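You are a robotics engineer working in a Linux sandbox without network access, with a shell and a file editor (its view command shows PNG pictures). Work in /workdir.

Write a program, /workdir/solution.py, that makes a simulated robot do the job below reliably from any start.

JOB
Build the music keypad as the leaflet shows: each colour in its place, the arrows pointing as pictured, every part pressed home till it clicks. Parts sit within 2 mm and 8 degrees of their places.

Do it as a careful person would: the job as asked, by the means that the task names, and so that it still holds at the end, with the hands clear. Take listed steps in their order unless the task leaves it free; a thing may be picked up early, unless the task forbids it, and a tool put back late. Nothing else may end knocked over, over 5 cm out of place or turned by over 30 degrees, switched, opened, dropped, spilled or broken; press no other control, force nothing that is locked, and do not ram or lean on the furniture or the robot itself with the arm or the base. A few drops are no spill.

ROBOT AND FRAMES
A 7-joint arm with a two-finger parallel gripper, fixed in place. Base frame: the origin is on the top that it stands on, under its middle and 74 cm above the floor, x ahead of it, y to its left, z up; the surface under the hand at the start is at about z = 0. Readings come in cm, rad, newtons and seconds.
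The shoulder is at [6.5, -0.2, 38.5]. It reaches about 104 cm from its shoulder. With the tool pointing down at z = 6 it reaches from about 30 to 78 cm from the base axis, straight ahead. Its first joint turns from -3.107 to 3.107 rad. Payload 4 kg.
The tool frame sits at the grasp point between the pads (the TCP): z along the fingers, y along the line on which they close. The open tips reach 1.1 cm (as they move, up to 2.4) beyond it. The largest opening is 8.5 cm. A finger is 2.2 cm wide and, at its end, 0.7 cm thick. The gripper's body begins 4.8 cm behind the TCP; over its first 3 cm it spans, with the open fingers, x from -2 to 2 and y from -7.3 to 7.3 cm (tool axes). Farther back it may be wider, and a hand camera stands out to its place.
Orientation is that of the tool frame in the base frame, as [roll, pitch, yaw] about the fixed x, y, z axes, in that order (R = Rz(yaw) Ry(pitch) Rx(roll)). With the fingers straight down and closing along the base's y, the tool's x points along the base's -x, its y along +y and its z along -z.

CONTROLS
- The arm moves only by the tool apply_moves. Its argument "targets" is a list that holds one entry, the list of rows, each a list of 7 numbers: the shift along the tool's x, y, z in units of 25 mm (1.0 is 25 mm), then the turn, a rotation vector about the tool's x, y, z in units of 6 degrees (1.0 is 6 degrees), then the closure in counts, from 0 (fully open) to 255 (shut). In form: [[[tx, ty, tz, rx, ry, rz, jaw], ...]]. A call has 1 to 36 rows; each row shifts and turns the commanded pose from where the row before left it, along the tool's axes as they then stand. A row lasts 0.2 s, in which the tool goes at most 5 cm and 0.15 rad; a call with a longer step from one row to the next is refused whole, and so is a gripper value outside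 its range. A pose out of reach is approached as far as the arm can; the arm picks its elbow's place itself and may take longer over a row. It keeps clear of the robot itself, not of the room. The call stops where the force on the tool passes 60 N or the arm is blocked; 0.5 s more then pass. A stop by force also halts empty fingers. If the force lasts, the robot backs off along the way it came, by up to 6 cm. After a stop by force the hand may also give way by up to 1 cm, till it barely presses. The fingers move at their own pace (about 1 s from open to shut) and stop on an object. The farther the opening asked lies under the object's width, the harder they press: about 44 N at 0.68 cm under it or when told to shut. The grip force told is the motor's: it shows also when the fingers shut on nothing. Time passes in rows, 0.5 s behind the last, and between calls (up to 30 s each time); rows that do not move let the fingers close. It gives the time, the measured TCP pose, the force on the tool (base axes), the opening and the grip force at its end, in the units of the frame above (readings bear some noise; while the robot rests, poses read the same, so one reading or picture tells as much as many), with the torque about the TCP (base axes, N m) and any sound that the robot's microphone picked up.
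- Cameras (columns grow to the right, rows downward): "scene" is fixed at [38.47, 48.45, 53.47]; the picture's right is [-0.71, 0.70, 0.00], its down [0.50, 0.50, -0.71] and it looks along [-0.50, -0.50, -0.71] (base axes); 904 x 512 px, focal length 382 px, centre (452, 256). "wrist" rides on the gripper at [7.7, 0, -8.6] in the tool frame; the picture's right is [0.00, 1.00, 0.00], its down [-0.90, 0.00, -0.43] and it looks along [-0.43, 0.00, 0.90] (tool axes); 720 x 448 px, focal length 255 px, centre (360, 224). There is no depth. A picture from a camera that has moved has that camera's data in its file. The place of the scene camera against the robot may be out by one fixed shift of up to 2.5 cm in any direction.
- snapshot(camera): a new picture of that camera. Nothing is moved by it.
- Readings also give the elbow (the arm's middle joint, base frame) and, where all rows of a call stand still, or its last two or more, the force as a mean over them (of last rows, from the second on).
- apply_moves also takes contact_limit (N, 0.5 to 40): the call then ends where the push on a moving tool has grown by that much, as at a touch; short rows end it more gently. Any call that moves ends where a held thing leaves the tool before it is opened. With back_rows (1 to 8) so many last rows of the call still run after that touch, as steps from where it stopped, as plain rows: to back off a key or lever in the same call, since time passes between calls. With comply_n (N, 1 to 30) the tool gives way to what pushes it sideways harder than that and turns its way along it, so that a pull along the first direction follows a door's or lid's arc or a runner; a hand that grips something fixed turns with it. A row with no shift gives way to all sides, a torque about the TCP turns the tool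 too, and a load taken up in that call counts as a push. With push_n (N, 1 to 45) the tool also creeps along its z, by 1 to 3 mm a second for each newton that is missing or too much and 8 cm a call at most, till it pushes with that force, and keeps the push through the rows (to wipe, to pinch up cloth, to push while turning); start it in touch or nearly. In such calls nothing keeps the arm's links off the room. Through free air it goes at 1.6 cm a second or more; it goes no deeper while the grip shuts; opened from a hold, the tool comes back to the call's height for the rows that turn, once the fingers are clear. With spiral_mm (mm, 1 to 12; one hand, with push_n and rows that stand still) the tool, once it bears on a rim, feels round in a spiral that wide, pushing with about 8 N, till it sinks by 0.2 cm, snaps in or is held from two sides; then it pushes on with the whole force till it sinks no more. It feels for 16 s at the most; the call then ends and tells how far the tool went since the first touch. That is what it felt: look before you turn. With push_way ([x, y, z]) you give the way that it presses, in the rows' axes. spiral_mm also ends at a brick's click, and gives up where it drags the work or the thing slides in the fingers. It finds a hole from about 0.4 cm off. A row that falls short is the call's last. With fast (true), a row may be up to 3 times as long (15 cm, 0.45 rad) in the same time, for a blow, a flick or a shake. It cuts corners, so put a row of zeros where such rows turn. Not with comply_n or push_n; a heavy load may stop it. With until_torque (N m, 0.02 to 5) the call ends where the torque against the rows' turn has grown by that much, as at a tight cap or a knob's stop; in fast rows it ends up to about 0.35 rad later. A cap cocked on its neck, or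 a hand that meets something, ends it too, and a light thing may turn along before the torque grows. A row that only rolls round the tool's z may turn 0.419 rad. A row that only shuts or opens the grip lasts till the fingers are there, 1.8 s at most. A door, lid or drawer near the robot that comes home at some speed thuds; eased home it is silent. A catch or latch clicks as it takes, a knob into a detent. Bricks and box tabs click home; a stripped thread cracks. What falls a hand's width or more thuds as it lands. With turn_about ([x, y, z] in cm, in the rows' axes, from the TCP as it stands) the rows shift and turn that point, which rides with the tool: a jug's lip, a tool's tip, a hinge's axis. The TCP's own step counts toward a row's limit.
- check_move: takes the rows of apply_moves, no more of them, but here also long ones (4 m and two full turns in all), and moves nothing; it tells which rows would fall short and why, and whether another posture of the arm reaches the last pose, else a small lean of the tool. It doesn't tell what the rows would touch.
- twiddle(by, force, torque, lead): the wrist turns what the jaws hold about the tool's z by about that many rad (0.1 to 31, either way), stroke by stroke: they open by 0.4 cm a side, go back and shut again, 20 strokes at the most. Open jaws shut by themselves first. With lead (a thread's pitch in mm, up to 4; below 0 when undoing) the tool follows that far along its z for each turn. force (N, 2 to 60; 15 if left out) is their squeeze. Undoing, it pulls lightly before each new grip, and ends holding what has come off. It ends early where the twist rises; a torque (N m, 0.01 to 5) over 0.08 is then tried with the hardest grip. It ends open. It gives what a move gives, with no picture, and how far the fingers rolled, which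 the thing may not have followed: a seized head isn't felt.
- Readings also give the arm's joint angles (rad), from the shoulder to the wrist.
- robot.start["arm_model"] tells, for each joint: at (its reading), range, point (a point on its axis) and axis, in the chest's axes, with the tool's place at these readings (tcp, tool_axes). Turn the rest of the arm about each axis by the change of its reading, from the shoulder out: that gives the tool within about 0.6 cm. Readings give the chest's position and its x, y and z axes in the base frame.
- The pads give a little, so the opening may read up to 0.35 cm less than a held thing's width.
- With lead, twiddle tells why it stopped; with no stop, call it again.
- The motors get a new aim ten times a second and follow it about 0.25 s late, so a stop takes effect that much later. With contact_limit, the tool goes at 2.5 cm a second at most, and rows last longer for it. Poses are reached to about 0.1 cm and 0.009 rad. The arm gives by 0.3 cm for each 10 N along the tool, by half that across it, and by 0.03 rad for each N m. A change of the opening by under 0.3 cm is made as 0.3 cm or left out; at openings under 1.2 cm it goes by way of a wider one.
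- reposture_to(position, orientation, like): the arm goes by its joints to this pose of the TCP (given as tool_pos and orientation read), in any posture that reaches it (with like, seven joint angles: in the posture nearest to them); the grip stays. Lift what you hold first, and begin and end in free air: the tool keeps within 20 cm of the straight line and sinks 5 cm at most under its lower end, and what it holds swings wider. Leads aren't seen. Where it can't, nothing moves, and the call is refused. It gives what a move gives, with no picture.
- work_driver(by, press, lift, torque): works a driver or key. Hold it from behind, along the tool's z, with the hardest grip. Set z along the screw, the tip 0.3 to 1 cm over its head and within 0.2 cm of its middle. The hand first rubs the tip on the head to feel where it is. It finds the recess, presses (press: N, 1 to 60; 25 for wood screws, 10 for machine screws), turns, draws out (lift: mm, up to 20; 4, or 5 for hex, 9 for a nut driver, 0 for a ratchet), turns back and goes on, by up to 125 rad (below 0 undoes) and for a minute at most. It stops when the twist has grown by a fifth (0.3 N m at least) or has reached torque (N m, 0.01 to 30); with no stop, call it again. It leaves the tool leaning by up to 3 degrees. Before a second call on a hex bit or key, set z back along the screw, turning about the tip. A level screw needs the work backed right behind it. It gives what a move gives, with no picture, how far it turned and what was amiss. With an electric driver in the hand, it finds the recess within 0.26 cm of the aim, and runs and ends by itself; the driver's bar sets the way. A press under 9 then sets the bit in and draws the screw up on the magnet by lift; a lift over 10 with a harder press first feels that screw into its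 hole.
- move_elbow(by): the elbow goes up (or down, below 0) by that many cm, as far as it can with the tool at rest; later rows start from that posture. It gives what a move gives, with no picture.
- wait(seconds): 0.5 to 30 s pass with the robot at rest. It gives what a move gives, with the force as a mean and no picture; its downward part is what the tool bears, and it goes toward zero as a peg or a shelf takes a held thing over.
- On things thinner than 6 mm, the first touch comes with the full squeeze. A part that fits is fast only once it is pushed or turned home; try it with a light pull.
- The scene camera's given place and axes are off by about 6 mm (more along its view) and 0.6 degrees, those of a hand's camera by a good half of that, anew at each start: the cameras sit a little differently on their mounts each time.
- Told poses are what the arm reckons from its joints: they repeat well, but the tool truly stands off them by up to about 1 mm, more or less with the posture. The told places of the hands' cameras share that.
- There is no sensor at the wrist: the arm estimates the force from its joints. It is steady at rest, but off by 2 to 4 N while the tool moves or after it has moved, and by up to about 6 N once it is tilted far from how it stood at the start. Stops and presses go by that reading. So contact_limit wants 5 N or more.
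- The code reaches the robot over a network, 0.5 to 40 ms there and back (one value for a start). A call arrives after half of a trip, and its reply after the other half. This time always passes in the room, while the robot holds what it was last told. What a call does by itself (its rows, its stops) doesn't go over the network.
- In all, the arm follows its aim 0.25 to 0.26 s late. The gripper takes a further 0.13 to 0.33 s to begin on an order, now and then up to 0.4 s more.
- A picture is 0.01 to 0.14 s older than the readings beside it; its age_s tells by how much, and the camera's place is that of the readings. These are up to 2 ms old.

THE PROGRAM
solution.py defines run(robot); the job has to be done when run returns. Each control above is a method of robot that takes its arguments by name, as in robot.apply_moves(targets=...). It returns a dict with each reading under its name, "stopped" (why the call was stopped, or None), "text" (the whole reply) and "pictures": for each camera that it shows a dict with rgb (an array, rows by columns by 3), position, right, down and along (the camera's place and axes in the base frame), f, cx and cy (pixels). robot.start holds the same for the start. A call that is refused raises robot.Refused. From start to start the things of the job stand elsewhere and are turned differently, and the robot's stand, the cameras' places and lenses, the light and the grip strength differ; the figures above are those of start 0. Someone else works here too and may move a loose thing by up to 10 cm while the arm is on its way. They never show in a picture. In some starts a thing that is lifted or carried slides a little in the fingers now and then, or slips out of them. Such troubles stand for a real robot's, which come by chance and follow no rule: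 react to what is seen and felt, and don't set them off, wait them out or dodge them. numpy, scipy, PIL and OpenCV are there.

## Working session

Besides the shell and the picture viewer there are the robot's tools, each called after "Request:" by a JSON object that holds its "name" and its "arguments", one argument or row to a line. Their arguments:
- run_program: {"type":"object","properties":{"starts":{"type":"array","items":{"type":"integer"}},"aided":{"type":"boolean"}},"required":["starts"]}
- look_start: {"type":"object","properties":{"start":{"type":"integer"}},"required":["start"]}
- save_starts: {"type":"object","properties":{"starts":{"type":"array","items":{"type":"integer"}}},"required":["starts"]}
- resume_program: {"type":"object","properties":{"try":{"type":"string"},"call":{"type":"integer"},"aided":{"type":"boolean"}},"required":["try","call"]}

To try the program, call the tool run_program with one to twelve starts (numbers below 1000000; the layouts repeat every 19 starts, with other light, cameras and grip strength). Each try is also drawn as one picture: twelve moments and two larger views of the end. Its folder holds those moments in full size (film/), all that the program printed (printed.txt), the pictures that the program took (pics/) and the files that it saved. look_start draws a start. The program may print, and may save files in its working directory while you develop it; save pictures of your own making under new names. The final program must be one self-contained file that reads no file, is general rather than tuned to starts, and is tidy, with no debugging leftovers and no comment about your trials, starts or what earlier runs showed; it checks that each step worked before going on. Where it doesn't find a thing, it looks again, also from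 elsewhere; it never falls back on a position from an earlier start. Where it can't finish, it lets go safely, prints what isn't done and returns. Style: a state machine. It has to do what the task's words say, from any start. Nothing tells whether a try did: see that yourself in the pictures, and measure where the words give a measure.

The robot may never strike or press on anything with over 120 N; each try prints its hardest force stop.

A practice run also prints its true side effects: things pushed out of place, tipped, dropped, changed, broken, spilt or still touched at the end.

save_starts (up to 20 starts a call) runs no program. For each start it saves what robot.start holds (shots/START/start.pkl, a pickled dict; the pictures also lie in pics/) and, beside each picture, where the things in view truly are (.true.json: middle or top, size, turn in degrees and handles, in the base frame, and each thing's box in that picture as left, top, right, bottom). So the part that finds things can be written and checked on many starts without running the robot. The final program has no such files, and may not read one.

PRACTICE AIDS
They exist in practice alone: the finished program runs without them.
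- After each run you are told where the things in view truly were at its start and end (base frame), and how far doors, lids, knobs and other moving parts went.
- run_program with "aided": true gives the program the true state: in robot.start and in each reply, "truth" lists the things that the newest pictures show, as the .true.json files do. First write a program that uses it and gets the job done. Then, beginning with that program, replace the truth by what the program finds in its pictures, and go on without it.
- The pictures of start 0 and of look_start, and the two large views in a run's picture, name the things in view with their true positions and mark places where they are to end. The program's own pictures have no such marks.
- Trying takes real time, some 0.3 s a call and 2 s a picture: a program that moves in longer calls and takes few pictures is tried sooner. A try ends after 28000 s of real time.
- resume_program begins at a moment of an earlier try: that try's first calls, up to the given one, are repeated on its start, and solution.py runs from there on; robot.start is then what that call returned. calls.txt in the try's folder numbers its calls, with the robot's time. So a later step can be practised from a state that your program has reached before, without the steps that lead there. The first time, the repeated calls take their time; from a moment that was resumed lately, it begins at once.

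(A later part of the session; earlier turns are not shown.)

```bash
cd /workdir && cat src/e_shape.py src/f_parts.py
```

```text
# ------------------------------------------------------------------- shapes and how they fit

OWN, DARK, PALE = 1, 2, 3               # paints; a pale face takes on the colour of what it faces
BODY, PRINT, FAINT = 0, 1, 2            # groups of edges


@dataclass
class Solid:
    """A convex solid between two rings."""
    low: np.ndarray
    high: np.ndarray
    faces: list
    normals: np.ndarray
    offsets: np.ndarray
    paint: int


class Shape:
    """Solids stacked along z, with points along the edges that a camera can see."""

    def __init__(self, spacing):
        self.spacing = spacing
        self.solids, self.marks = [], []
        self.corners = np.zeros((0, 3))
        # For each point: its place, its direction, two normals, and (crease, outline, group).
        self.edges = np.zeros((0, 5, 3))

    def add_edge(self, start, end, normals, crease, outline, group):
        count = max(1, round(norm(end - start) / self.spacing))
        for t in (np.arange(count) + 1) / (count + 1):
            row = [start + t * (end - start), unit(end - start), *normals, (crease, outline, group)]
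            self.edges = np.r_[self.edges, [row]]

    def add_mark(self, corners, group=PRINT):
        """A flat outline on a top face."""
        self.marks.append(corners)
        for start, end in zip(corners, np.roll(corners, -1, 0)):
            self.add_edge(start, end, (UP, UP), 1.0, 1.0, group)

    def add_solid(self, low, high, paint, foot=1.0, top=1.0, crease=0.4, group=BODY):
        """A solid between two rings; foot, top and crease tell how well those edges show."""
        after = np.roll(np.arange(len(low)), -1)
        sides = unit(np.cross(low[after] - low, high - low))
        for one, other in enumerate(after):
            self.add_edge(low[one], low[other], (sides[one], -UP), crease * foot, foot, group)
            self.add_edge(high[one], high[other], (sides[one], UP), crease * top, top, group)
            if high[0, 2] - low[0, 2] > 0.3:
                self.add_edge(low[other], high[other], sides[[one, other]], 0.0, 1.0, group)
        faces = [*np.stack([low, low[after], high[after], high], axis=1), low, high]
        normals = np.vstack([sides, -UP, UP])
        offsets = (normals * [face[0] for face in faces]).sum(1)
        self.solids.append(Solid(low, high, faces, normals, offsets, paint))
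        self.corners = np.vstack([self.corners, low, high])

    def covers(self, points, eye, margin):
        """Which of the points (in the shape's own frame) it hides from the eye."""
        covered, way = np.zeros(len(points), bool), unit(eye - points)
        for solid in self.solids:
            slope = way @ solid.normals.T
            slope[abs(slope) < 1e-9] = 1e-9
            cut = (solid.offsets + margin - points @ solid.normals.T) / slope
            enter, leave = np.where(slope < 0, cut, 0).max(1), np.where(slope >= 0, cut, 99).min(1)
            covered |= leave > np.maximum(enter, 0)
        return covered

    def visible(self, pose, view, others=()):
        """The edge points that the view shows, with their weights."""
        eye = apply(inverse(pose), view.eye)
        points = self.edges[:, 0]
        facing = (self.edges[:, 2:4] * (eye - points)[:, None]).sum(-1) > 0
        weight = np.choose(facing.sum(1), [0, self.edges[:, 4, 1], self.edges[:, 4, 0]])
        weight = weight * ~self.covers(points, eye, -0.02)
        for shape, there in others:
            into = inverse(there) @ pose
            weight = weight * ~shape.covers(apply(into, points), apply(into, eye), 0.08)
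        weight = weight * (view.sample(view.free, view.project(apply(pose, points))) > 0.9)
        return self.edges[weight > 0], weight[weight > 0]

    def draw(self, pose, view, corner, size):
        """For a square cut from the view, the face that each pixel would show, and its paint."""
        image, paints = np.zeros((size, size), np.uint8), [0]
        eye = apply(inverse(pose), view.eye)

        def nearness(solid):
            return -abs(eye[2] - np.clip(eye[2], solid.low[0, 2], solid.high[0, 2]))

        for solid in sorted(self.solids, key=nearness):
            facing = solid.normals @ eye - solid.offsets
            skyward = unit(2 * facing[:, None] * solid.normals - eye) @ pose[2, :3] > 0.1
            for k in np.flatnonzero(facing > 0):
                pixels = (view.project(apply(pose, solid.faces[k])) - corner) * 16
                cv2.fillConvexPoly(image, pixels.round().astype(np.int32), len(paints), shift=4)
                paints.append(OWN if solid.paint == PALE and skyward[k] else solid.paint)
        return image, np.array(paints)[image]


def case_shape():
    shape = Shape(0.4)
    body = [ring(SQUARE, CASE_HALF, z) for z in (0, CASE_TOP)]
    shaft = [ring(CIRCLE[::2], 0.3, z, (SHAFT, 0)) for z in (CASE_TOP, SHAFT_TOP - 0.1)]
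    shape.add_solid(*body, DARK, foot=0.0, crease=0.8)
    shape.add_solid(*shaft, PALE, foot=0.0, group=FAINT)
    for screw in SQUARE * (5.7, 1.9):
        shape.add_mark(ring(CIRCLE[::2], 0.18, CASE_TOP + 0.02, screw))
    for x in SOCKETS:
        shape.add_mark(ring(SQUARE, 0.71, CASE_TOP, (x, 0)), FAINT)
    return shape


def switch_shape():
    shape = Shape(0.22)
    shape.add_solid(ring(CIRCLE[::2], 0.2, 0), ring(CIRCLE[::2], 0.2, 0.3), DARK, 0.0, 0.0)
    shape.add_solid(ring(SQUARE, 0.62, 0.3), ring(SQUARE, 0.695, 0.45), DARK, 0.3, 0.0)
    shape.add_solid(ring(SQUARE, 0.695, 0.45), ring(SQUARE, 0.695, 0.8), DARK, 0.0, 0.0)
    shape.add_solid(ring(SQUARE, 0.78, 0.8), ring(SQUARE, 0.78, 0.9), OWN)
    shape.add_solid(ring(SQUARE, 0.72, 0.9), ring(SQUARE, 0.56, 1.45), OWN, 0.0)
    shape.add_solid(ring(SQUARE, 0.2, 1.45), ring(SQUARE, 0.2, 1.8), OWN, 0.0, 0.3)
    return shape


def cap_shape(icon, paint=OWN):
    shape = Shape(0.16)
    shape.add_solid(ring(SQUARE, 0.9, 0), ring(SQUARE, 0.7, CAP_TOP), paint, 0.7, 0.7)
    for outline in icon:
        shape.add_mark(ring(outline, 1, CAP_TOP))
    return shape


def knob_shape():
    shape = Shape(0.3)
    shape.add_solid(ring(CIRCLE, 1.1, 0), ring(CIRCLE, 1.1, KNOB_TOP), PALE, 0.5)
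    return shape


CASE = case_shape()


def edge_profiles(view, pose, edges, reach):
    """How fast the colour changes across each edge point, up to reach pixels to either side."""
    pixels = view.project(apply(pose, edges[:, 0]))
    along = unit(view.project(apply(pose, edges[:, 0] + 0.01 * edges[:, 1])) - pixels)
    across = along[:, ::-1] * (-1, 1)
    offsets = np.arange(-reach - 2, reach + 2.01, 0.25)
    lines = pixels[:, None] + offsets[:, None] * across[:, None]
    colours = sum(view.sample(view.rgb, lines + k * along[:, None]) for k in (-0.8, 0, 0.8)) / 3
    change = norm(ndimage.gaussian_filter1d(np.sqrt(colours + 8) * 20, 2.0, axis=1, order=1)) * 4
    return pixels, across, offsets[7:-7], change[:, 7:-7]


def find_edges(view, pose, edges, reach):
    """Where the picture has an edge near each point: pixels, normals, and how clear it is."""
    pixels, across, offsets, change = edge_profiles(view, pose, edges, reach)
    peaks = (change[:, 1:-1] >= change[:, :-2]) & (change[:, 1:-1] >= change[:, 2:])
    merit = peaks * np.sqrt(change[:, 1:-1]) * np.exp(-0.5 * (offsets[1:-1] / reach) ** 2)
    best, rows = merit.argmax(1) + 1, np.arange(len(edges))
    before, peak, after = (change[rows, best + k] for k in (-1, 0, 1))
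    found = merit.max(1) > 0
    offset = offsets[best] + 0.125 * (before - after) / np.minimum(before - 2 * peak + after, -1e-6)
    return pixels + across * (offset * found)[:, None], across, found * ramp(peak, 6, 7)


def nudged(pose, change, pivot):
    """The pose shifted, and turned about a point of its own, along the axes of the room."""
    centre = apply(pose, pivot)
    return shift(*centre + change[:3]) @ turn(*change[3:]) @ shift(*-centre) @ pose


class Match:
    """A shape's edge points in sight, each paired with an edge of the picture near by."""

    def __init__(self, shape, pose, view, reach, others=()):
        self.view = view
        self.edges, self.weight = shape.visible(pose, view, others)
        if len(self.edges) < 8:
            raise Trouble('too little is in sight')
        self.pixels, self.across, self.clear = find_edges(view, pose, self.edges, reach)

    def misses(self, pose):
        """By how many pixels the points miss their edges with the shape in that pose."""
        pixels = self.view.project(apply(pose, self.edges[:, 0]))
        return ((pixels - self.pixels) * self.across).sum(1)

    def residuals(self, pose, reach):
        """The misses, weighted so that faint edges and outliers count for little."""
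        gaps, scale = self.misses(pose) * self.weight * self.clear, max(0.35, reach / 4)
        return np.sign(gaps) * scale * np.sqrt(np.log1p((gaps / scale) ** 2))


def support(shape, pose, view, others=(), group=BODY):
    """The share of a group of the shape's edges in sight that the picture bears out."""
    match = Match(shape, pose, view, 1.5, others)
    met = match.clear * np.exp(-0.5 * (match.misses(pose) / 0.7) ** 2)
    chosen = match.edges[:, 4, 2] == group
    return np.average(met, weights=match.weight * chosen) if chosen.sum() >= 8 else 0.0


def fit(shape, pose, views, slack, reaches, others=(), axes=np.eye(3)):
    """Moves the pose till the shape's edges lie on those of the views.

    Slack tells how far it may be off: along and about the three axes.
    """
    pivot, slack = shape.edges[:, 0].mean(0), np.array(slack)
    loose = slack > 0

    def moved(values):
        change = np.zeros(6)
        change[loose] = values * slack[loose]
        return nudged(pose, (change.reshape(2, 3) @ axes.T).ravel(), pivot)

    def residuals(values):
        there = moved(values)
        return np.concatenate([match.residuals(there, reach) for match in matches] + [values])

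    values = np.zeros(loose.sum())
    for reach in reaches:
        matches = [Match(shape, moved(values), view, reach, others) for view in views]
        values = least_squares(residuals, values, method='lm', xtol=1e-4, ftol=1e-4).x
    return moved(values)


def fit_case(pose, view, others=(), reaches=(5, 3, 2, 1.5), rise=0.1, height=0.0):
    """The case's pose near the given one, and whether its outline and screws are there."""
    level = shift(z=height) @ flat_pose(*place(pose)[:2], heading(pose))
    pose = fit(CASE, level, [view], (3, 3, rise, 0, 0, 0.5), reaches, others)
    outline, screws = (support(CASE, pose, view, others, group) for group in (BODY, PRINT))
    return pose, outline > 0.58 and screws > 0.38


def solve_mount(views, poses):
    """The camera's true mount, the case's pose, and how far each view of it still disagrees."""
    slack = np.r_[[0.4] * 3, [0.008] * 3, 3, 3, 0.5]
    start = shift(*np.mean([place(pose)[:2] for pose in poses], axis=0)) @ turn(z=heading(poses[0]))

    def solved(values):
        change = values * slack
        mount = shift(*change[:3]) @ turn(*change[3:6])
        for view in views:
            view.set_mount(mount)
        return mount, start @ flat_pose(*change[6:])

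    def residuals(values):
        case = solved(values)[1]
        return np.concatenate([match.residuals(case, reach) for match in matches] + [values])

    values = np.zeros(9)
    for reach in (12, 2, 1.5, 1.5):
        matches = [Match(CASE, pose, view, min(reach, 2)) for view, pose in zip(views, poses)]
        values = least_squares(residuals, values, method='lm', xtol=1e-4, ftol=1e-4).x
        mount, case = solved(values)
        poses = [fit_case(case, view, reaches=(2, 1.5))[0] for view in views]
    return mount, case, [apart(case, pose)[0] for pose in poses]


# --------------------------------------------------------------------------------- the parts

PLAY = [np.array([(-0.245, -0.37), (0.37, 0), (-0.245, 0.37)])]
SKIP = [np.array([(-0.357, -0.33), (0.19, 0), (-0.357, 0.33)]), SQUARE * (0.063, 0.33) + (0.297, 0)]
BACK = [-outline for outline in SKIP]
RECORD = [CIRCLE * 0.325]


@dataclass
class Kind:
    """What the parts of one sort have in common."""
    seat: float             # height of its foot when it is home
    entry: float            # how far above that it can first touch the case
    entered: float          # how far above that it is known to have found its way in
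    width: float
    grip: float             # height of the finger tips above its foot while it is fitted
    band: tuple             # where the pads hold well: half its length, from and to which height
    faces: int              # ways round in which it can be gripped
    rests: tuple            # tilts at which it can lie, in degrees
    landings: tuple         # tilts at which it may be let go
    drop: float             # how far above the table it may be let go


SWITCH = Kind(seat=0.9, entry=0.8, entered=0.42, width=1.56, grip=0.56, band=(0.7, 0.82, 0.88),
              faces=4, rests=(0, 34, 77, 112, 138, 180), landings=(0, 34, 77, 112), drop=0.0)
CAP = Kind(seat=2.37, entry=0.35, entered=0.28, width=1.8, grip=0.25, band=(0.7, 0.1, 0.7),
           faces=4, rests=(0, 101, 180), landings=(0, 25, 101), drop=0.25)
KNOB = Kind(seat=1.7, entry=1.1, entered=0.3, width=2.2, grip=0.5, band=(0.1, 0.3, 1.5),
            faces=24, rests=(0, 90, 180), landings=(0, 20, 90), drop=0.25)


@dataclass(eq=False)
class Part:
    name: str
    colour: str
    kind: Kind
    shape: Shape
    x: float                # its place along the case
    turns: int              # ways round in which it may sit
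    pose: np.ndarray = None
    clicked: bool = False
    home: bool = False

    def seat(self, case):
        return case @ shift(self.x, 0, self.kind.seat)

    def middle(self):
        return np.array([0, 0, self.shape.corners[:, 2].max() / 2])

    def lowest(self, pose):
        return apply(pose, self.shape.corners)[:, 2].min()


def leaflet_parts():
    """The parts in the leaflet's order; the case's x runs toward the knob."""
    parts = [Part(f'{colour} switch', colour, SWITCH, switch_shape(), x, 4)
             for colour, x in zip(('blue', 'red', 'yellow', 'green'), SOCKETS)]
    return parts + [Part('teal cap', 'teal', CAP, cap_shape(BACK), SOCKETS[0], 1),
                    Part('white cap', 'grey', CAP, cap_shape(PLAY, PALE), SOCKETS[1], 1),
                    Part('pink cap', 'pink', CAP, cap_shape(RECORD), SOCKETS[2], 4),
                    Part('orange cap', 'orange', CAP, cap_shape(SKIP), SOCKETS[3], 1),
                    Part('knob', 'grey', KNOB, knob_shape(), SHAFT, 24)]


def triangulate(views, pixels):
    """The point that lies nearest to the rays through the pixels."""
    rays = [unit(view.camera[:3, :3] @ np.r_[pixel - view.centre, view.focal])
            for view, pixel in zip(views, pixels)]
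    across = [np.eye(3) - np.outer(ray, ray) for ray in rays]
    feet = [matrix @ view.eye for matrix, view in zip(across, views)]
    return np.linalg.solve(sum(across), sum(feet))


class Patch:
    """The square of a view around a point, with each pixel's evidence for each paint."""

    def __init__(self, view, colour, point):
        self.view = view
        self.size = 2 * int(2.0 * view.scale(point))
        self.play = self.size // 5
        self.corner = np.round(view.project(point)) - self.size // 2
        steps = np.arange(-self.play, self.size + self.play)
        pixels = self.corner + np.dstack(np.meshgrid(steps, steps))
        free = view.sample(view.free, pixels)
        unknown = 1 - view.known
        gloss = np.maximum(view.loose('grey'), ramp(view.light, 0.2, 0.15) * unknown)
        own = np.maximum(view.loose(colour), 0.62 * gloss)
        black = np.max([ramp(-view.light, 0.9, 0.6), view.colour('dark'), view.colour('grey')], 0)
        maps = {OWN: own - (1 - own) * (0.4 + 0.6 * unknown),
                DARK: (black * (1 - 0.7 * view.colour(colour)) - 0.5) * unknown,
                PALE: (0.9 * (1 - view.colour('wood')) - 0.1) * unknown}
        self.evidence = {paint: view.sample(image, pixels) * free for paint, image in maps.items()}
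        coloured = view.sample(view.loose(colour), pixels) * free
        self.total = max(coloured.sum(), 1.8 * view.scale(point) ** 2)
        inner = (slice(self.play, self.play + self.size),) * 2
        self.coloured = ndimage.minimum_filter(coloured, 3)[inner] > 0.5
        self.shades = view.sample(view.light, pixels)[inner][self.coloured]

    def scores(self, shape, pose):
        """How well the shape explains the patch, for each shift within the play."""
        _, paints = shape.draw(pose, self.view, self.corner, self.size)
        return sum(cv2.matchTemplate(evidence, (paints == paint).astype(np.float32), cv2.TM_CCORR)
                   for paint, evidence in self.evidence.items()) / self.total

    def score(self, shape, pose):
        return self.scores(shape, pose)[self.play, self.play]

    def best(self, shape, pose):
        _, score, _, at = cv2.minMaxLoc(self.scores(shape, pose))
        return score, np.array(at) - self.play

    def shading(self, shape, pose):
        """The share of the light and shade on the coloured pixels that the faces account for."""
        if len(self.shades) < 10:
            return 0
        faces = shape.draw(pose, self.view, self.corner, self.size)[0][self.coloured]
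        means = np.bincount(faces, self.shades) / np.maximum(np.bincount(faces), 1)
        return means[faces].var() / (self.shades.var() + 0.002)


def icon_match(shape, pose, views):
    """How well the dark print on a cap's top agrees with its icon, from -1 to 1."""
    axis = np.arange(-13, 14) * 0.04
    inked = np.zeros((len(axis), len(axis)), np.uint8)
    for mark in shape.marks:
        corners = (mark[:, 1::-1] / 0.04 + 13) * 16
        cv2.fillConvexPoly(inked, corners.round().astype(np.int32), 1, shift=4)
    icon = blur(inked.astype(np.float32), 1).ravel()
    face = apply(pose, level_grid(axis, axis, CAP_TOP))
    prints = [-view.sample(view.rgb, view.project(face)).sum(-1).ravel() for view in views]
    return np.mean([unit(dark - dark.mean()) @ unit(icon - icon.mean()) for dark in prints])


def bore_match(pose, views):
    """Above 0 where the views show a bore in the knob's lower end and none in its upper end."""
    votes, weights = 0, 0.2
    for view in views:
        facing = unit(view.eye - place(pose)) @ pose[:3, 2]
        rings = [ring(CIRCLE, radius, KNOB_TOP * (facing > 0)) for radius in (0.15, 0.7)]
        middle, rim = view.sample(view.light, view.project(apply(pose, rings)))
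        bore = ramp(np.median(rim) - middle.mean(), 0.25, 0.3)
        weight = ramp(abs(facing), 0.3, 0.4)
        votes, weights = votes + weight * np.sign(facing) * (0.5 - bore), weights + weight
    return votes / weights


def colour_at_seat(part, case, view):
    """How clearly a part's colour shows at its seat, from 0 to 1; glossy faces may lack it."""
    body = part.shape.solids[-2 if part.kind is SWITCH else -1]
    mask = view.outline(apply(part.seat(case), np.vstack([body.low, body.high])))
    return min(1, 2.5 * (view.colour(part.colour) * mask).sum() / max(1, mask.sum()))


def settle(part, pose, views, others=(), reaches=(3, 2, 1.5, 1.2)):
    """Fits a part that lies still; it keeps to its tilt, and to the table if it is near that."""
    lying = 0.1 < tilt(pose) < 3
    low = part.lowest(pose) < 0.35
    if low:
        pose = shift(z=-part.lowest(pose)) @ pose
    yaw = np.arctan2(pose[1, 2], pose[0, 2])
    sway = 0.0 if low else 0.05
    spin = 0.3 if lying or part.kind is not KNOB else 0.0
    slack = (1, 1, 0.05 if low else 1, sway, 0.05 if lying else sway, spin)
    return fit(part.shape, pose, views, slack, reaches, others, turn(z=yaw)[:3, :3])


def sunk(part, pose, case):
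    """How deep the part would reach into the table or into the case, the sockets aside."""
    x, y, z = apply(inverse(case) @ pose, part.shape.corners).T
    off_socket = np.maximum(abs(x[:, None] - SOCKETS).min(1), abs(y)) - 0.75
    inside = np.min([CASE_HALF[0] - abs(x), CASE_HALF[1] - abs(y), CASE_TOP - z, 3 * off_socket], 0)
    return max(0, inside.max(), -z.min())


def guesses(part, patches, point):
    """Rough poses for a part near the point: the likeliest for each way in which it can lie."""
    views = [patch.view for patch in patches]
    for rest in np.radians(part.kind.rests):
        whole = 360 if 0 < rest < np.pi else 360 / part.kind.faces
        poses = [shift(*point) @ turn(z=yaw) @ turn(y=rest) @ shift(*-part.middle())
                 for yaw in np.radians(np.arange(0, whole, 7.5))]
        matches = [[patch.best(part.shape, pose) for patch in patches] for pose in poses]
        scores = np.array([sum(score for score, _ in match) for match in matches])
        for quarter in range(0, len(poses), 12):
            near = (scores.argmax() + quarter + np.arange(-4, 5)) % len(poses)
            best = near[scores[near].argmax()]
            pixels = [view.project(point) + off for view, (_, off) in zip(views, matches[best])]
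            pose = shift(*triangulate(views, pixels) - point) @ poses[best]
            for k in range(4 if part.kind is CAP and rest == 0 else 1):
                yield pose @ turn(z=k * np.pi / 2)


def rate(part, pose, patches, keypad):
    """How well a pose agrees with the colours, the edges and the details in the views."""
    views = [patch.view for patch in patches]
    area = min(1.2, np.mean([patch.score(part.shape, pose) for patch in patches]))
    edges = np.mean([support(part.shape, pose, view, keypad) for view in views])
    if part.kind is SWITCH:
        details = 0.8 * np.mean([patch.shading(part.shape, pose) for patch in patches]) - 0.25
    elif part.kind is KNOB:
        details = bore_match(pose, views) - 0.4
    else:
        details = icon_match(part.shape, pose, views) - 0.6 if tilt(pose) < 0.5 else 0
    return (area + edges + details) / 2 - 0.4 * max(0, sunk(part, pose, keypad[0][1]) - 0.2)


def estimate(part, views, point, keypad):
    """How surely the part lies near the point, whichever way up, and its pose."""
    patches = [Patch(view, part.colour, point) for view in views]
    expected = UP if part.pose is None else part.pose[:3, 2]
    rated = [(0, None)]
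    for guess in guesses(part, patches, point):
        with contextlib.suppress(Trouble):
            pose = settle(part, guess, views, keypad)
            rated.append((rate(part, pose, patches, keypad) + 0.03 * pose[:3, 2] @ expected, pose))
    return max(rated, key=lambda entry: entry[0])
```

```bash
cd /workdir && cat src/g_plan.py; cat src/dev_run.py src/dev_drop.py src/dev_t.py
```

```text
# ---------------------------------------------------------------------------------- planning

MAX_LEAN = np.radians(56)
JAW_PLAYS = (1.3, 0.7)      # how much wider than a part the jaws open to take it


def hovering(pose):
    """The pose lifted straight up to the height at which the hand may travel."""
    return shift(z=max(0, TRAVEL_HEIGHT + 0.01 - pose[2, 3])) @ pose


def cheapest_first(choices):
    """Tuples that begin with a cost, in its order and without the impossible ones."""
    return sorted((choice for choice in choices if np.isfinite(choice[0])),
                  key=lambda choice: choice[0])


@dataclass
class Plan:
    """Where the hand takes a part, and where it lets go of it."""
    grip: np.ndarray            # the tool's pose in the part's frame
    turned: np.ndarray          # which way round the part is taken
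    opening: float
    release: np.ndarray = None  # the tool's pose where the part is set down; None if it is fitted
    rough: bool = False         # the grip is not square on the part's faces

    def pick(self, pose):
        return pose @ self.turned @ self.grip


def fitting_grips(kind):
    """Grips across the case that leave the part's foot free, a little off the seated neighbour."""
    for slant, side in itertools.product(np.radians((0, 8, -8, 16, -16, 24, -24)), (0, np.pi)):
        corner = np.sign(slant) * PAD_HALF
        low = shift(0.45, 0, kind.grip)
        if slant:
            low = shift(corner * np.exp(-abs(slant) / 0.3), 0, kind.grip - 0.08)
        tips = low @ turn(y=slant) @ shift(-corner) @ turn(z=side) @ DOWN
        yield tips @ shift(z=-tip_reach(kind.width))


@functools.cache
def turning_grip(part, slant, before, after):
    """The share of the part that a slanted grip covers, and that grip.

    The fingers clear the table at both tilts of the part.
    """
    half, low, high = part.kind.band
    face = list(itertools.product(np.linspace(-half, half, 9), [0], np.linspace(low, high, 5)))
    tilts = [shift(z=-part.lowest(turn(y=angle))) @ turn(y=angle) for angle in (before, after)]
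    best = 0, None
    for aside, depth in itertools.product(np.linspace(-1, 1, 11), np.arange(-0.3, 0.8, 0.05)):
        tips = shift(*part.middle()) @ turn(y=slant) @ DOWN @ shift(aside, 0, depth)
        ends = apply(tips, [(-PAD_HALF, 0, 0), (PAD_HALF, 0, 0)])
        gaps = [apply(lying, ends)[:, 2].min() for lying in tilts]
        if gaps[0] > 0.2 and gaps[1] > 0.15 - part.kind.drop:
            x, _, z = apply(inverse(tips), face).T
            covered = np.mean(ramp(-abs(x), -PAD_HALF, 0.3) * ramp(-z, 0, 0.3)) - 0.02 * abs(aside)
            if covered > best[0]:
                best = covered, tips @ shift(z=-tip_reach(part.kind.width))
    return best


class Planner:
    """Chooses poses that the arm can reach and at which the hand is clear of things."""

    def __init__(self, room, snug_room, things, failed):
        self.room, self.snug_room, self.things, self.failed = room, snug_room, things, failed

    def effort(self, *poses):
        if any(lean(pose) > MAX_LEAN for pose in poses):
            return np.inf
        for pose, failed in itertools.product(poses, self.failed):
            if norm(place(pose) - place(failed)) < 1.5 and apart(pose, failed)[1] < 0.2:
                return np.inf
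        return max(strain(pose) for pose in poses) + 3 * lean(poses[0])

    def is_clear(self, low, high, width, blocks=()):
        """Whether the way between the poses is free; only the fingers may go near the leaflet."""
        poses, balls = [low, *line(low, high, 1.0)], hand_balls(width)
        return (clearance([*self.snug_room, *blocks], poses, balls) > 0
                and clearance(self.room, poses, balls[balls[:, 2] < -2]) > 0
                and clearance(self.room, high, balls) > 0)

    def viewpoint(self, point, ahead, distances, width, roll, roll_weight, unlike=()):
        """A pose whose camera sees the point, lying that far ahead of the fingers' line."""
        choices = []
        leans, spread = [(slant, 0) for slant in (0, 0.3, 0.55, -0.25, -0.5)], 0.33
        if len(unlike) > 1:
            leans, spread = leans + [(0, 0.4)], 0.7
        spins = np.arange(-10, 11) / 4
        for distance, (slant, dip), spin in itertools.product(distances, leans, spins):
            pose = (shift(*point) @ turn(z=bearing(point)) @ turn(y=slant) @ turn(z=spin)
                    @ turn(y=dip) @ DOWN @ shift(-ahead, 0, -distance))
            eye = place(pose @ TOLD_MOUNT)
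            cost = self.effort(pose) + 0.15 * distance + roll_weight * abs(spin - roll)
            for view in unlike:
                cost += 8 * max(0, 1 - norm(unit(eye - point) - unit(view.eye - point)) / spread)
            if pose[2, 3] > TRAVEL_HEIGHT - 1:
                choices.append((cost, pose, eye))
        for _, pose, eye in cheapest_first(choices):
            clear = self.is_clear(pose, pose, width, self.things)
            if clear and not hidden(point, eye, self.room[1:]):
                return pose
        raise NoView('no place to look from')

    def opening(self, pick, width):
        """How wide the jaws may open to take only a thing of that width; 0 if there is no room."""
        between = np.vstack([pad_balls(0), pad_balls(width / 2)])
        if clearance([TABLE, *self.things], pick, between) > 0:
            for play in JAW_PLAYS:
                if self.is_clear(pick, backed_off(pick), width + play, self.things):
                    return width + play
        return 0

    def fitting(self, part, pose, case):
        """The cost of the easiest plan that takes the part straight to its seat, and that plan."""
        choices = []
        for grip in fitting_grips(part.kind):
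            seated = part.seat(case) @ grip
            cost = self.effort(seated, hovering(seated)) + 6 * lean(seated) - 0.2 * grip[0, 0]
            if np.isfinite(cost) and self.is_clear(seated, hovering(seated), part.kind.width + 1):
                for k in range(part.turns):
                    turned = turn(z=2 * np.pi * k / part.turns)
                    pick = pose @ turned @ grip
                    if abs(pick[2, 1]) < 0.15:
                        choices.append((cost + self.effort(pick, backed_off(pick)), grip, turned))
        for cost, grip, turned in cheapest_first(choices):
            if opening := self.opening(pose @ turned @ grip, part.kind.width):
                return cost, Plan(grip, turned, opening)
        return np.inf, None

    def placings(self, part, grip, lying, spot):
        """Costs and tool poses for setting the part down on the spot as it is to lie."""
        for yaw in np.arange(24) * np.pi / 12:
            pose = shift(*spot[:2], -part.lowest(lying)) @ turn(z=bearing(spot) + yaw) @ lying
            release = pose @ grip
            sideways = abs(np.sin(yaw)) * lean(release)
            yield self.effort(release, hovering(release)) + sideways, release

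    def can_release(self, release):
        return self.is_clear(shift(z=0.6) @ release, hovering(release), 3.2, self.things)

    def turnings(self, part, pose):
        """Ways to take the part and tip it toward upright: cost, plan, tilt before and after."""
        slants = np.radians((0, 15, -15, 30, -30, 38, -38, 45, -45, 52, -52))
        faces = part.kind.faces if 0.5 < tilt(pose) < 2.6 else 4
        for k in range(faces):
            turned = turn(z=2 * np.pi * k / faces)
            if abs((pose @ turned)[2, 1]) > 0.15:
                continue
            before = round(float(np.arctan2(-(pose @ turned)[2, 0], pose[2, 2])), 2)
            goals = {(sign * after, 4 * after) for after in np.radians(part.kind.landings)
                     for sign in (1, -1) if after < max(0.1, abs(before) - 0.3)}
            goals |= {(before, 4 * abs(before) + 3)} if abs(before) > 0.1 else set()
            for (after, still_to_do), slant in itertools.product(goals, slants):
                if abs(wrap(slant - before + after)) > MAX_LEAN:
                    continue
                covered, grip = turning_grip(part, slant - before, before, after)
                if covered > 0.3:
                    pick = pose @ turned @ grip
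                    cost = self.effort(pick, backed_off(pick)) + still_to_do - 3 * covered
                    if np.isfinite(cost) and (opening := self.opening(pick, part.kind.width)):
                        yield cost, Plan(grip, turned, opening), before, after

    def leads_on(self, part, pose, case):
        """Whether a part that is let go in that pose can then be fitted or tipped further."""
        angle = np.arctan2(-pose[2, 0], pose[2, 2])
        rest = min(np.radians(part.kind.rests), key=lambda rest: abs(rest - abs(angle)))
        pose = pose @ turn(y=np.sign(angle) * rest - angle)
        pose = shift(z=-part.lowest(pose)) @ pose
        if self.fitting(part, pose, case)[1]:
            return True
        return any(np.isfinite(cost) and self.can_release(release)
                   for _, plan, before, after in self.turnings(part, pose)
                   if abs(after) < abs(before) - 0.3
                   for cost, release in self.placings(part, plan.grip, turn(y=after), place(pose)))

    def moving(self, part, pose, case, spot):
        """The best plan that sets the part down on the spot, better placed for being fitted."""
        choices = [(cost + more, replace(plan, release=release))
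                   for cost, plan, _, after in self.turnings(part, pose)
                   for more, release in self.placings(part, plan.grip, turn(y=after), spot)]
        plans = (plan for _, plan in cheapest_first(choices) if self.can_release(plan.release))
        plans = list(itertools.islice(plans, 120))
        for plan in plans:
            placed = plan.release @ inverse(plan.grip)
            if tilt(placed) <= 0.1:
                placed = placed @ inverse(plan.turned)
            if self.leads_on(part, placed, case):
                return plan
        if not plans:
            return None
        self.failed.clear()             # no way leads on, so what failed gets another chance
        return plans[0]

    def putting(self, part, grip, pose, spot):
        """A tool pose that sets the part down on the spot, tilted as it is in the given pose."""
        lying = shift(*-place(pose)) @ pose
        for _, release in cheapest_first(self.placings(part, grip, lying, spot)):
            if self.can_release(release):
                return release
        raise Trouble(f'no way to set the {part.name} down')

    def clearing(self, part, pose, spot):
        """A plan that takes a hemmed-in or crooked part by any two sides, to set it down free."""
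        centre = apply(pose, part.middle())
        corners = apply(pose, part.shape.corners) - centre
        choices = []
        for yaw, slant in itertools.product(np.arange(24) * np.pi / 12, (0, 0.3, -0.3, 0.6, -0.6)):
            axes = turn(z=yaw) @ turn(y=slant) @ DOWN
            across = corners @ axes[:3, 1]
            width = np.ptp(across)
            middle = shift(*centre) @ axes @ shift(0, across.min() + width / 2, -tip_reach(width))
            cost = self.effort(middle, backed_off(middle)) + 2 * width
            for aside, depth in itertools.product(np.arange(-3, 4) * 0.35, np.arange(-1, 5) * 0.16):
                pick = middle @ shift(aside, 0, depth)
                choices.append((cost + 3 * aside ** 2 - 6 * min(depth, 0.5), pick, max(width, 1.6)))
        for _, pick, width in cheapest_first(choices):
            if opening := self.opening(pick, width):
                grip = inverse(pose) @ pick
                release = self.putting(part, grip, pose, spot)
                return Plan(grip, np.eye(4), opening, release, rough=True)
        self.failed.clear()
        raise Trouble(f'no way to take the {part.name}')


import pickle, time, traceback
class Spy:
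    def __init__(s, robot):
        s.r = robot; s.truth = {}; s.Refused = robot.Refused; s.start = robot.start; s.n = 0; s.pics = []; s.maxf = 0; s.upd(robot.start)
    def upd(s, r):
        for t in (r.get('truth') or []): s.truth[t['name'].replace('key ', '').replace('volume ', '')] = t
    def __getattr__(s, k):
        def call(**kw):
            s.n += 1
            if s.n > 1300: raise RuntimeError('too many calls')
            r = getattr(s.r, k)(**kw); s.upd(r)
            if 'spiral_mm' in kw: log('     SPIRAL', r['t'], r['tool_pos'], r['contact_force'], r['stopped'], '|', ' '.join(l for l in r['text'].splitlines() if ':' not in l[:18] or 'heard' in l))
            if k == 'snapshot':
                s.last = dict(r['pictures'][kw['camera']]); s.last['rgb'] = cv2.imencode('.jpg', s.last['rgb'], [cv2.IMWRITE_JPEG_QUALITY, 99, cv2.IMWRITE_JPEG_SAMPLING_FACTOR, cv2.IMWRITE_JPEG_SAMPLING_FACTOR_444])[1]
                if 'heard' in r['text']: log('     snapshot heard', r['text'][-80:])
                return r
            if 'contact_force' in r: s.maxf = max(s.maxf, norm(np.array(r['contact_force'])))
            if k != 'move_elbow' and (r.get('stopped') or 'heard' in r['text'] or 'reach' in r['text'] or (k == 'apply_moves' and norm(np.array(r['contact_force'])) > 6)):
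                st = r.get('stopped') or ''
                log('     #%d' % s.n, r.get('tool_pos'), r.get('contact_force'), r.get('grip_width'), 'touch' if 'changed by as much' in st else st[:90], *[l for l in r['text'].splitlines() if 'heard' in l or 'reach' in l])
            return r
        return call
LOG = open('log.txt', 'w')
np.set_printoptions(suppress=True, linewidth=200, precision=2)
def log(*a):
    print(*[round(float(x), 2) if isinstance(x, (float, np.floating)) else x for x in a], file=LOG, flush=True)
SUM = []
import sys
LAST = {'support': []}
_support = support
def support(*a, **k):
    r = _support(*a, **k); LAST['support'] = LAST['support'][-3:] + [r]; return r
def peek(f, *a):
    got = []
    def tr(frame, ev, arg):
        got.append(frame); sys.setprofile(None)
    sys.setprofile(tr); r = f(*a)
    return r, got[0].f_locals
class Dev(Job):
    def picture(self):
        v = Job.picture(self); sp = self.robot
        sp.pics.append(dict(pic=sp.last, n=sp.n, state=self.state, part=self.part and self.part.name, held=self.held, case=self.case, pose=self.part and self.part.pose, mount=self.mount, wood=self.wood, width=v.width, truth=dict(sp.truth), home=[p.name for p in self.parts if p.home], leaflet=self.leaflet))
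        return v
    def has_slid(self, view):
        r, L = peek(Job.has_slid, self, view); t = self.robot.truth.get(self.part.name)
        log('  inhand', r, place(inverse(view.tool) @ L['pose']) - place(self.held), LAST['support'][-1], 'w', self.hold_width, self.arm.width, 'true', self.terr(view.tool @ self.held, view.tool), t and t['tilt'])
        return r
    def measure(self, point):
        r = Job.measure(self, point); log('  measure', point, r[0], len(r[2]), r[1] is not None and np.degrees(tilt(r[1]))); return r
    def measure_leaflet(self, views):
        old = self.leaflet; Job.measure_leaflet(self, views); t = self.robot.truth.get('keypad leaflet')
        E = t and inverse(flat_pose(*t['centre'][:2], np.radians(t['yaw']))) @ self.leaflet
        log('  leaflet', old is not self.leaflet, t and apply(E, place(SHEET)) - place(SHEET), t and np.degrees(heading(E)))
    def track_case(self, view, nearer):
        r = Job.track_case(self, view, nearer); self.cs = np.array(LAST['support'][-2:])
        if not r: log('  lost case', self.cs)
        return r
    def seen_in_seat(self, part, view):
        r, L = peek(Job.seen_in_seat, self, part, view); log('  share', part.name, r, np.array(L['shares']), place(inverse(part.seat(self.case)) @ L['pose']), 'case', self.cs, place(self.case)); return r
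    def terr(self, pose, tool):
        t = self.robot.truth.get(self.part.name)
        if not t: return ''
        return tool[:3, :3].T @ (apply(pose, self.part.middle()) - t['centre'])
    def restore(self):
        L = pickle.load(open(f'/workdir/runs/{RESUME[0]}/log.pkl', 'rb')); now = [e for e in L if e['n'] > RESUME[1]][0]
        self.mount, self.wood, self.leaflet, self.case, self.calibrated = now['mount'], now['wood'], now['leaflet'], now['case'], True
        self.set_room(self.leaflet, WIDE_MARGIN); cal = []
        for p in self.parts: p.home = p.clicked = p.name in now['home']
        for e in L:
            if e['n'] <= RESUME[1] and e['held'] is None:
                p = dict(e['pic']); p['rgb'] = cv2.imdecode(p['rgb'], 1); v = View(p, e['width']); v.set_mount(self.mount); v.mask_hand(6); v.sort_colours(self.wood)
                if e['state'] == 'survey': self.overviews.append(v)
                if e['state'] == 'calibrate': cal.append(v)
                self.note_spots(v)
        self.places = table_places(self.leaflet, self.overviews); del self.overviews[:-2]
        self.set_room(fit_leaflet(self.leaflet, cal + self.overviews), SNUG_MARGIN)
        self.next_part(); self.part.pose = now['pose']; self.spots = [s for s in self.spots if s.colour != self.part.colour]
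        self.arm.set_jaws(self.arm.width); self.robot.n = RESUME[1]
        return self.next_part
def sp_t(self):
    t = self.robot.truth.get(self.part.name); return t and (t['centre'], t['tilt'])
def wrapstate(name):
    f = getattr(Job, name)
    def g(self):
        if name == 'survey' and RESUME: return self.restore()
        self.state = name; log(name, '#%d' % self.robot.n, self.part and self.part.name, 't', self.arm.reply['t'])
        try:
            r = HOOK[name](self) if name in HOOK else None
            if r: return r
            r, L = peek(f, self)
        except (Trouble, self.robot.Refused) as e: log('  TROUBLE', e, np.array(LAST['support'][-1:]), self.part and sp_t(self)); SUM.append(f'{name}:{e}'); raise
        except DEGENERATE: log(traceback.format_exc()); print('DEGENERATE'); raise
        if name == 'survey': log('  votes', L['votes'], len(self.overviews), place(self.leaflet), np.degrees(heading(self.leaflet)), self.wood)
        if name == 'calibrate': log('  mount', place(self.mount), np.round(L['errors'], 2), place(self.case))
        if name == 'seek': log('  sure', L['best'][0], place(self.part.pose), 'tilt', np.degrees(tilt(self.part.pose)), self.terr(self.part.pose, np.eye(4)), sp_t(self))
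        if name == 'choose' and r == self.grasp: log('  pick', to_polar(self.plan.pick(self.part.pose)), 'to', to_polar(self.plan.release if self.plan.release is not None else self.part.seat(self.case) @ self.plan.grip), 'FIT' if self.plan.release is None else 'ROUGH' if self.plan.rough else 'MOVE', self.plan.opening)
        if name == 'grasp': log('  w', self.hold_width, 'held', place(self.held), 'sure', LAST['support'][-1])
        if name == 'insert' and r != self.find_case:
            log('   case', self.cs, 'goal', place(L['goal']), '->', r.__name__)
            if r != self.verify: SUM.append(f'{self.part.name}>{r.__name__}')
        if name == 'press': log('  height', L['height'])
        if name == 'set_down': SUM.append(f'{self.part.name} set down')
        return r
    g.__name__ = name; setattr(Dev, name, g)
HOOK = {}; RESUME = None
for n in 'survey find_case calibrate seek choose grasp leave_case carry insert press verify set_down recover put_aside inspect give_up'.split(): wrapstate(n)
def run(robot):
    sp = Spy(robot); job = Dev(sp); t = time.process_time()
    try: job.run()
    except Exception: traceback.print_exc(); log(traceback.format_exc())
    import collections; print(dict(collections.Counter(s for s in SUM if ':' not in s)), 'calls', sp.n, 'pics', len(sp.pics), 't', job.arm.reply['t'], 'cpu', round(time.process_time() - t), 'maxf', round(sp.maxf), 'MB', __import__('resource').getrusage(0).ru_maxrss // 1024)
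    pickle.dump(sp.pics[:330], open('log.pkl', 'wb'))
RNG = np.random.default_rng(SEED); DROPS = {}
def drop(self):
    p = self.part; DROPS[p.name] = DROPS.get(p.name, 0) + 1
    if DROPS[p.name] <= COUNT.get(p.colour if p.colour != 'grey' else p.name, 0):
        off = self.case[:3, :3] @ np.r_[RNG.uniform(-1, 1, 2) * RNG.choice([0.3, 1.0, 2.0]), 0]
        c = place(self.arm.aim @ self.held)
        self.arm.straight(shift(*c + off) @ turn(*RNG.uniform(-1, 1, 3) * RNG.choice([0.1, 0.3])) @ shift(*-c) @ self.arm.aim)
        self.arm.move_jaws(3.0); self.arm.move_jaws(0); self.robot.snapshot(camera='wrist')
        t = self.robot.truth.get(p.name); log('DROP', p.name, t and apply(inverse(self.case), t['centre']), t and t['tilt'])
HOOK['insert'] = drop
_hs = Dev.has_slid
def hs(self, view):
    r = _hs(self, view); d = OFFS.pop(self.part.name, 0)
    if d:
        a = RNG.uniform(0, 6.28); self.held = shift(d * np.cos(a), d * np.sin(a)) @ self.held; log('OFFSET', d, a)
    return r
Dev.has_slid = hs
SEED = None
COUNT = {'red': 1, 'green': 1, 'teal': 1, 'orange': 1, 'knob': 1}
OFFS = {'yellow switch': 0.2, 'pink cap': 0.2}
```

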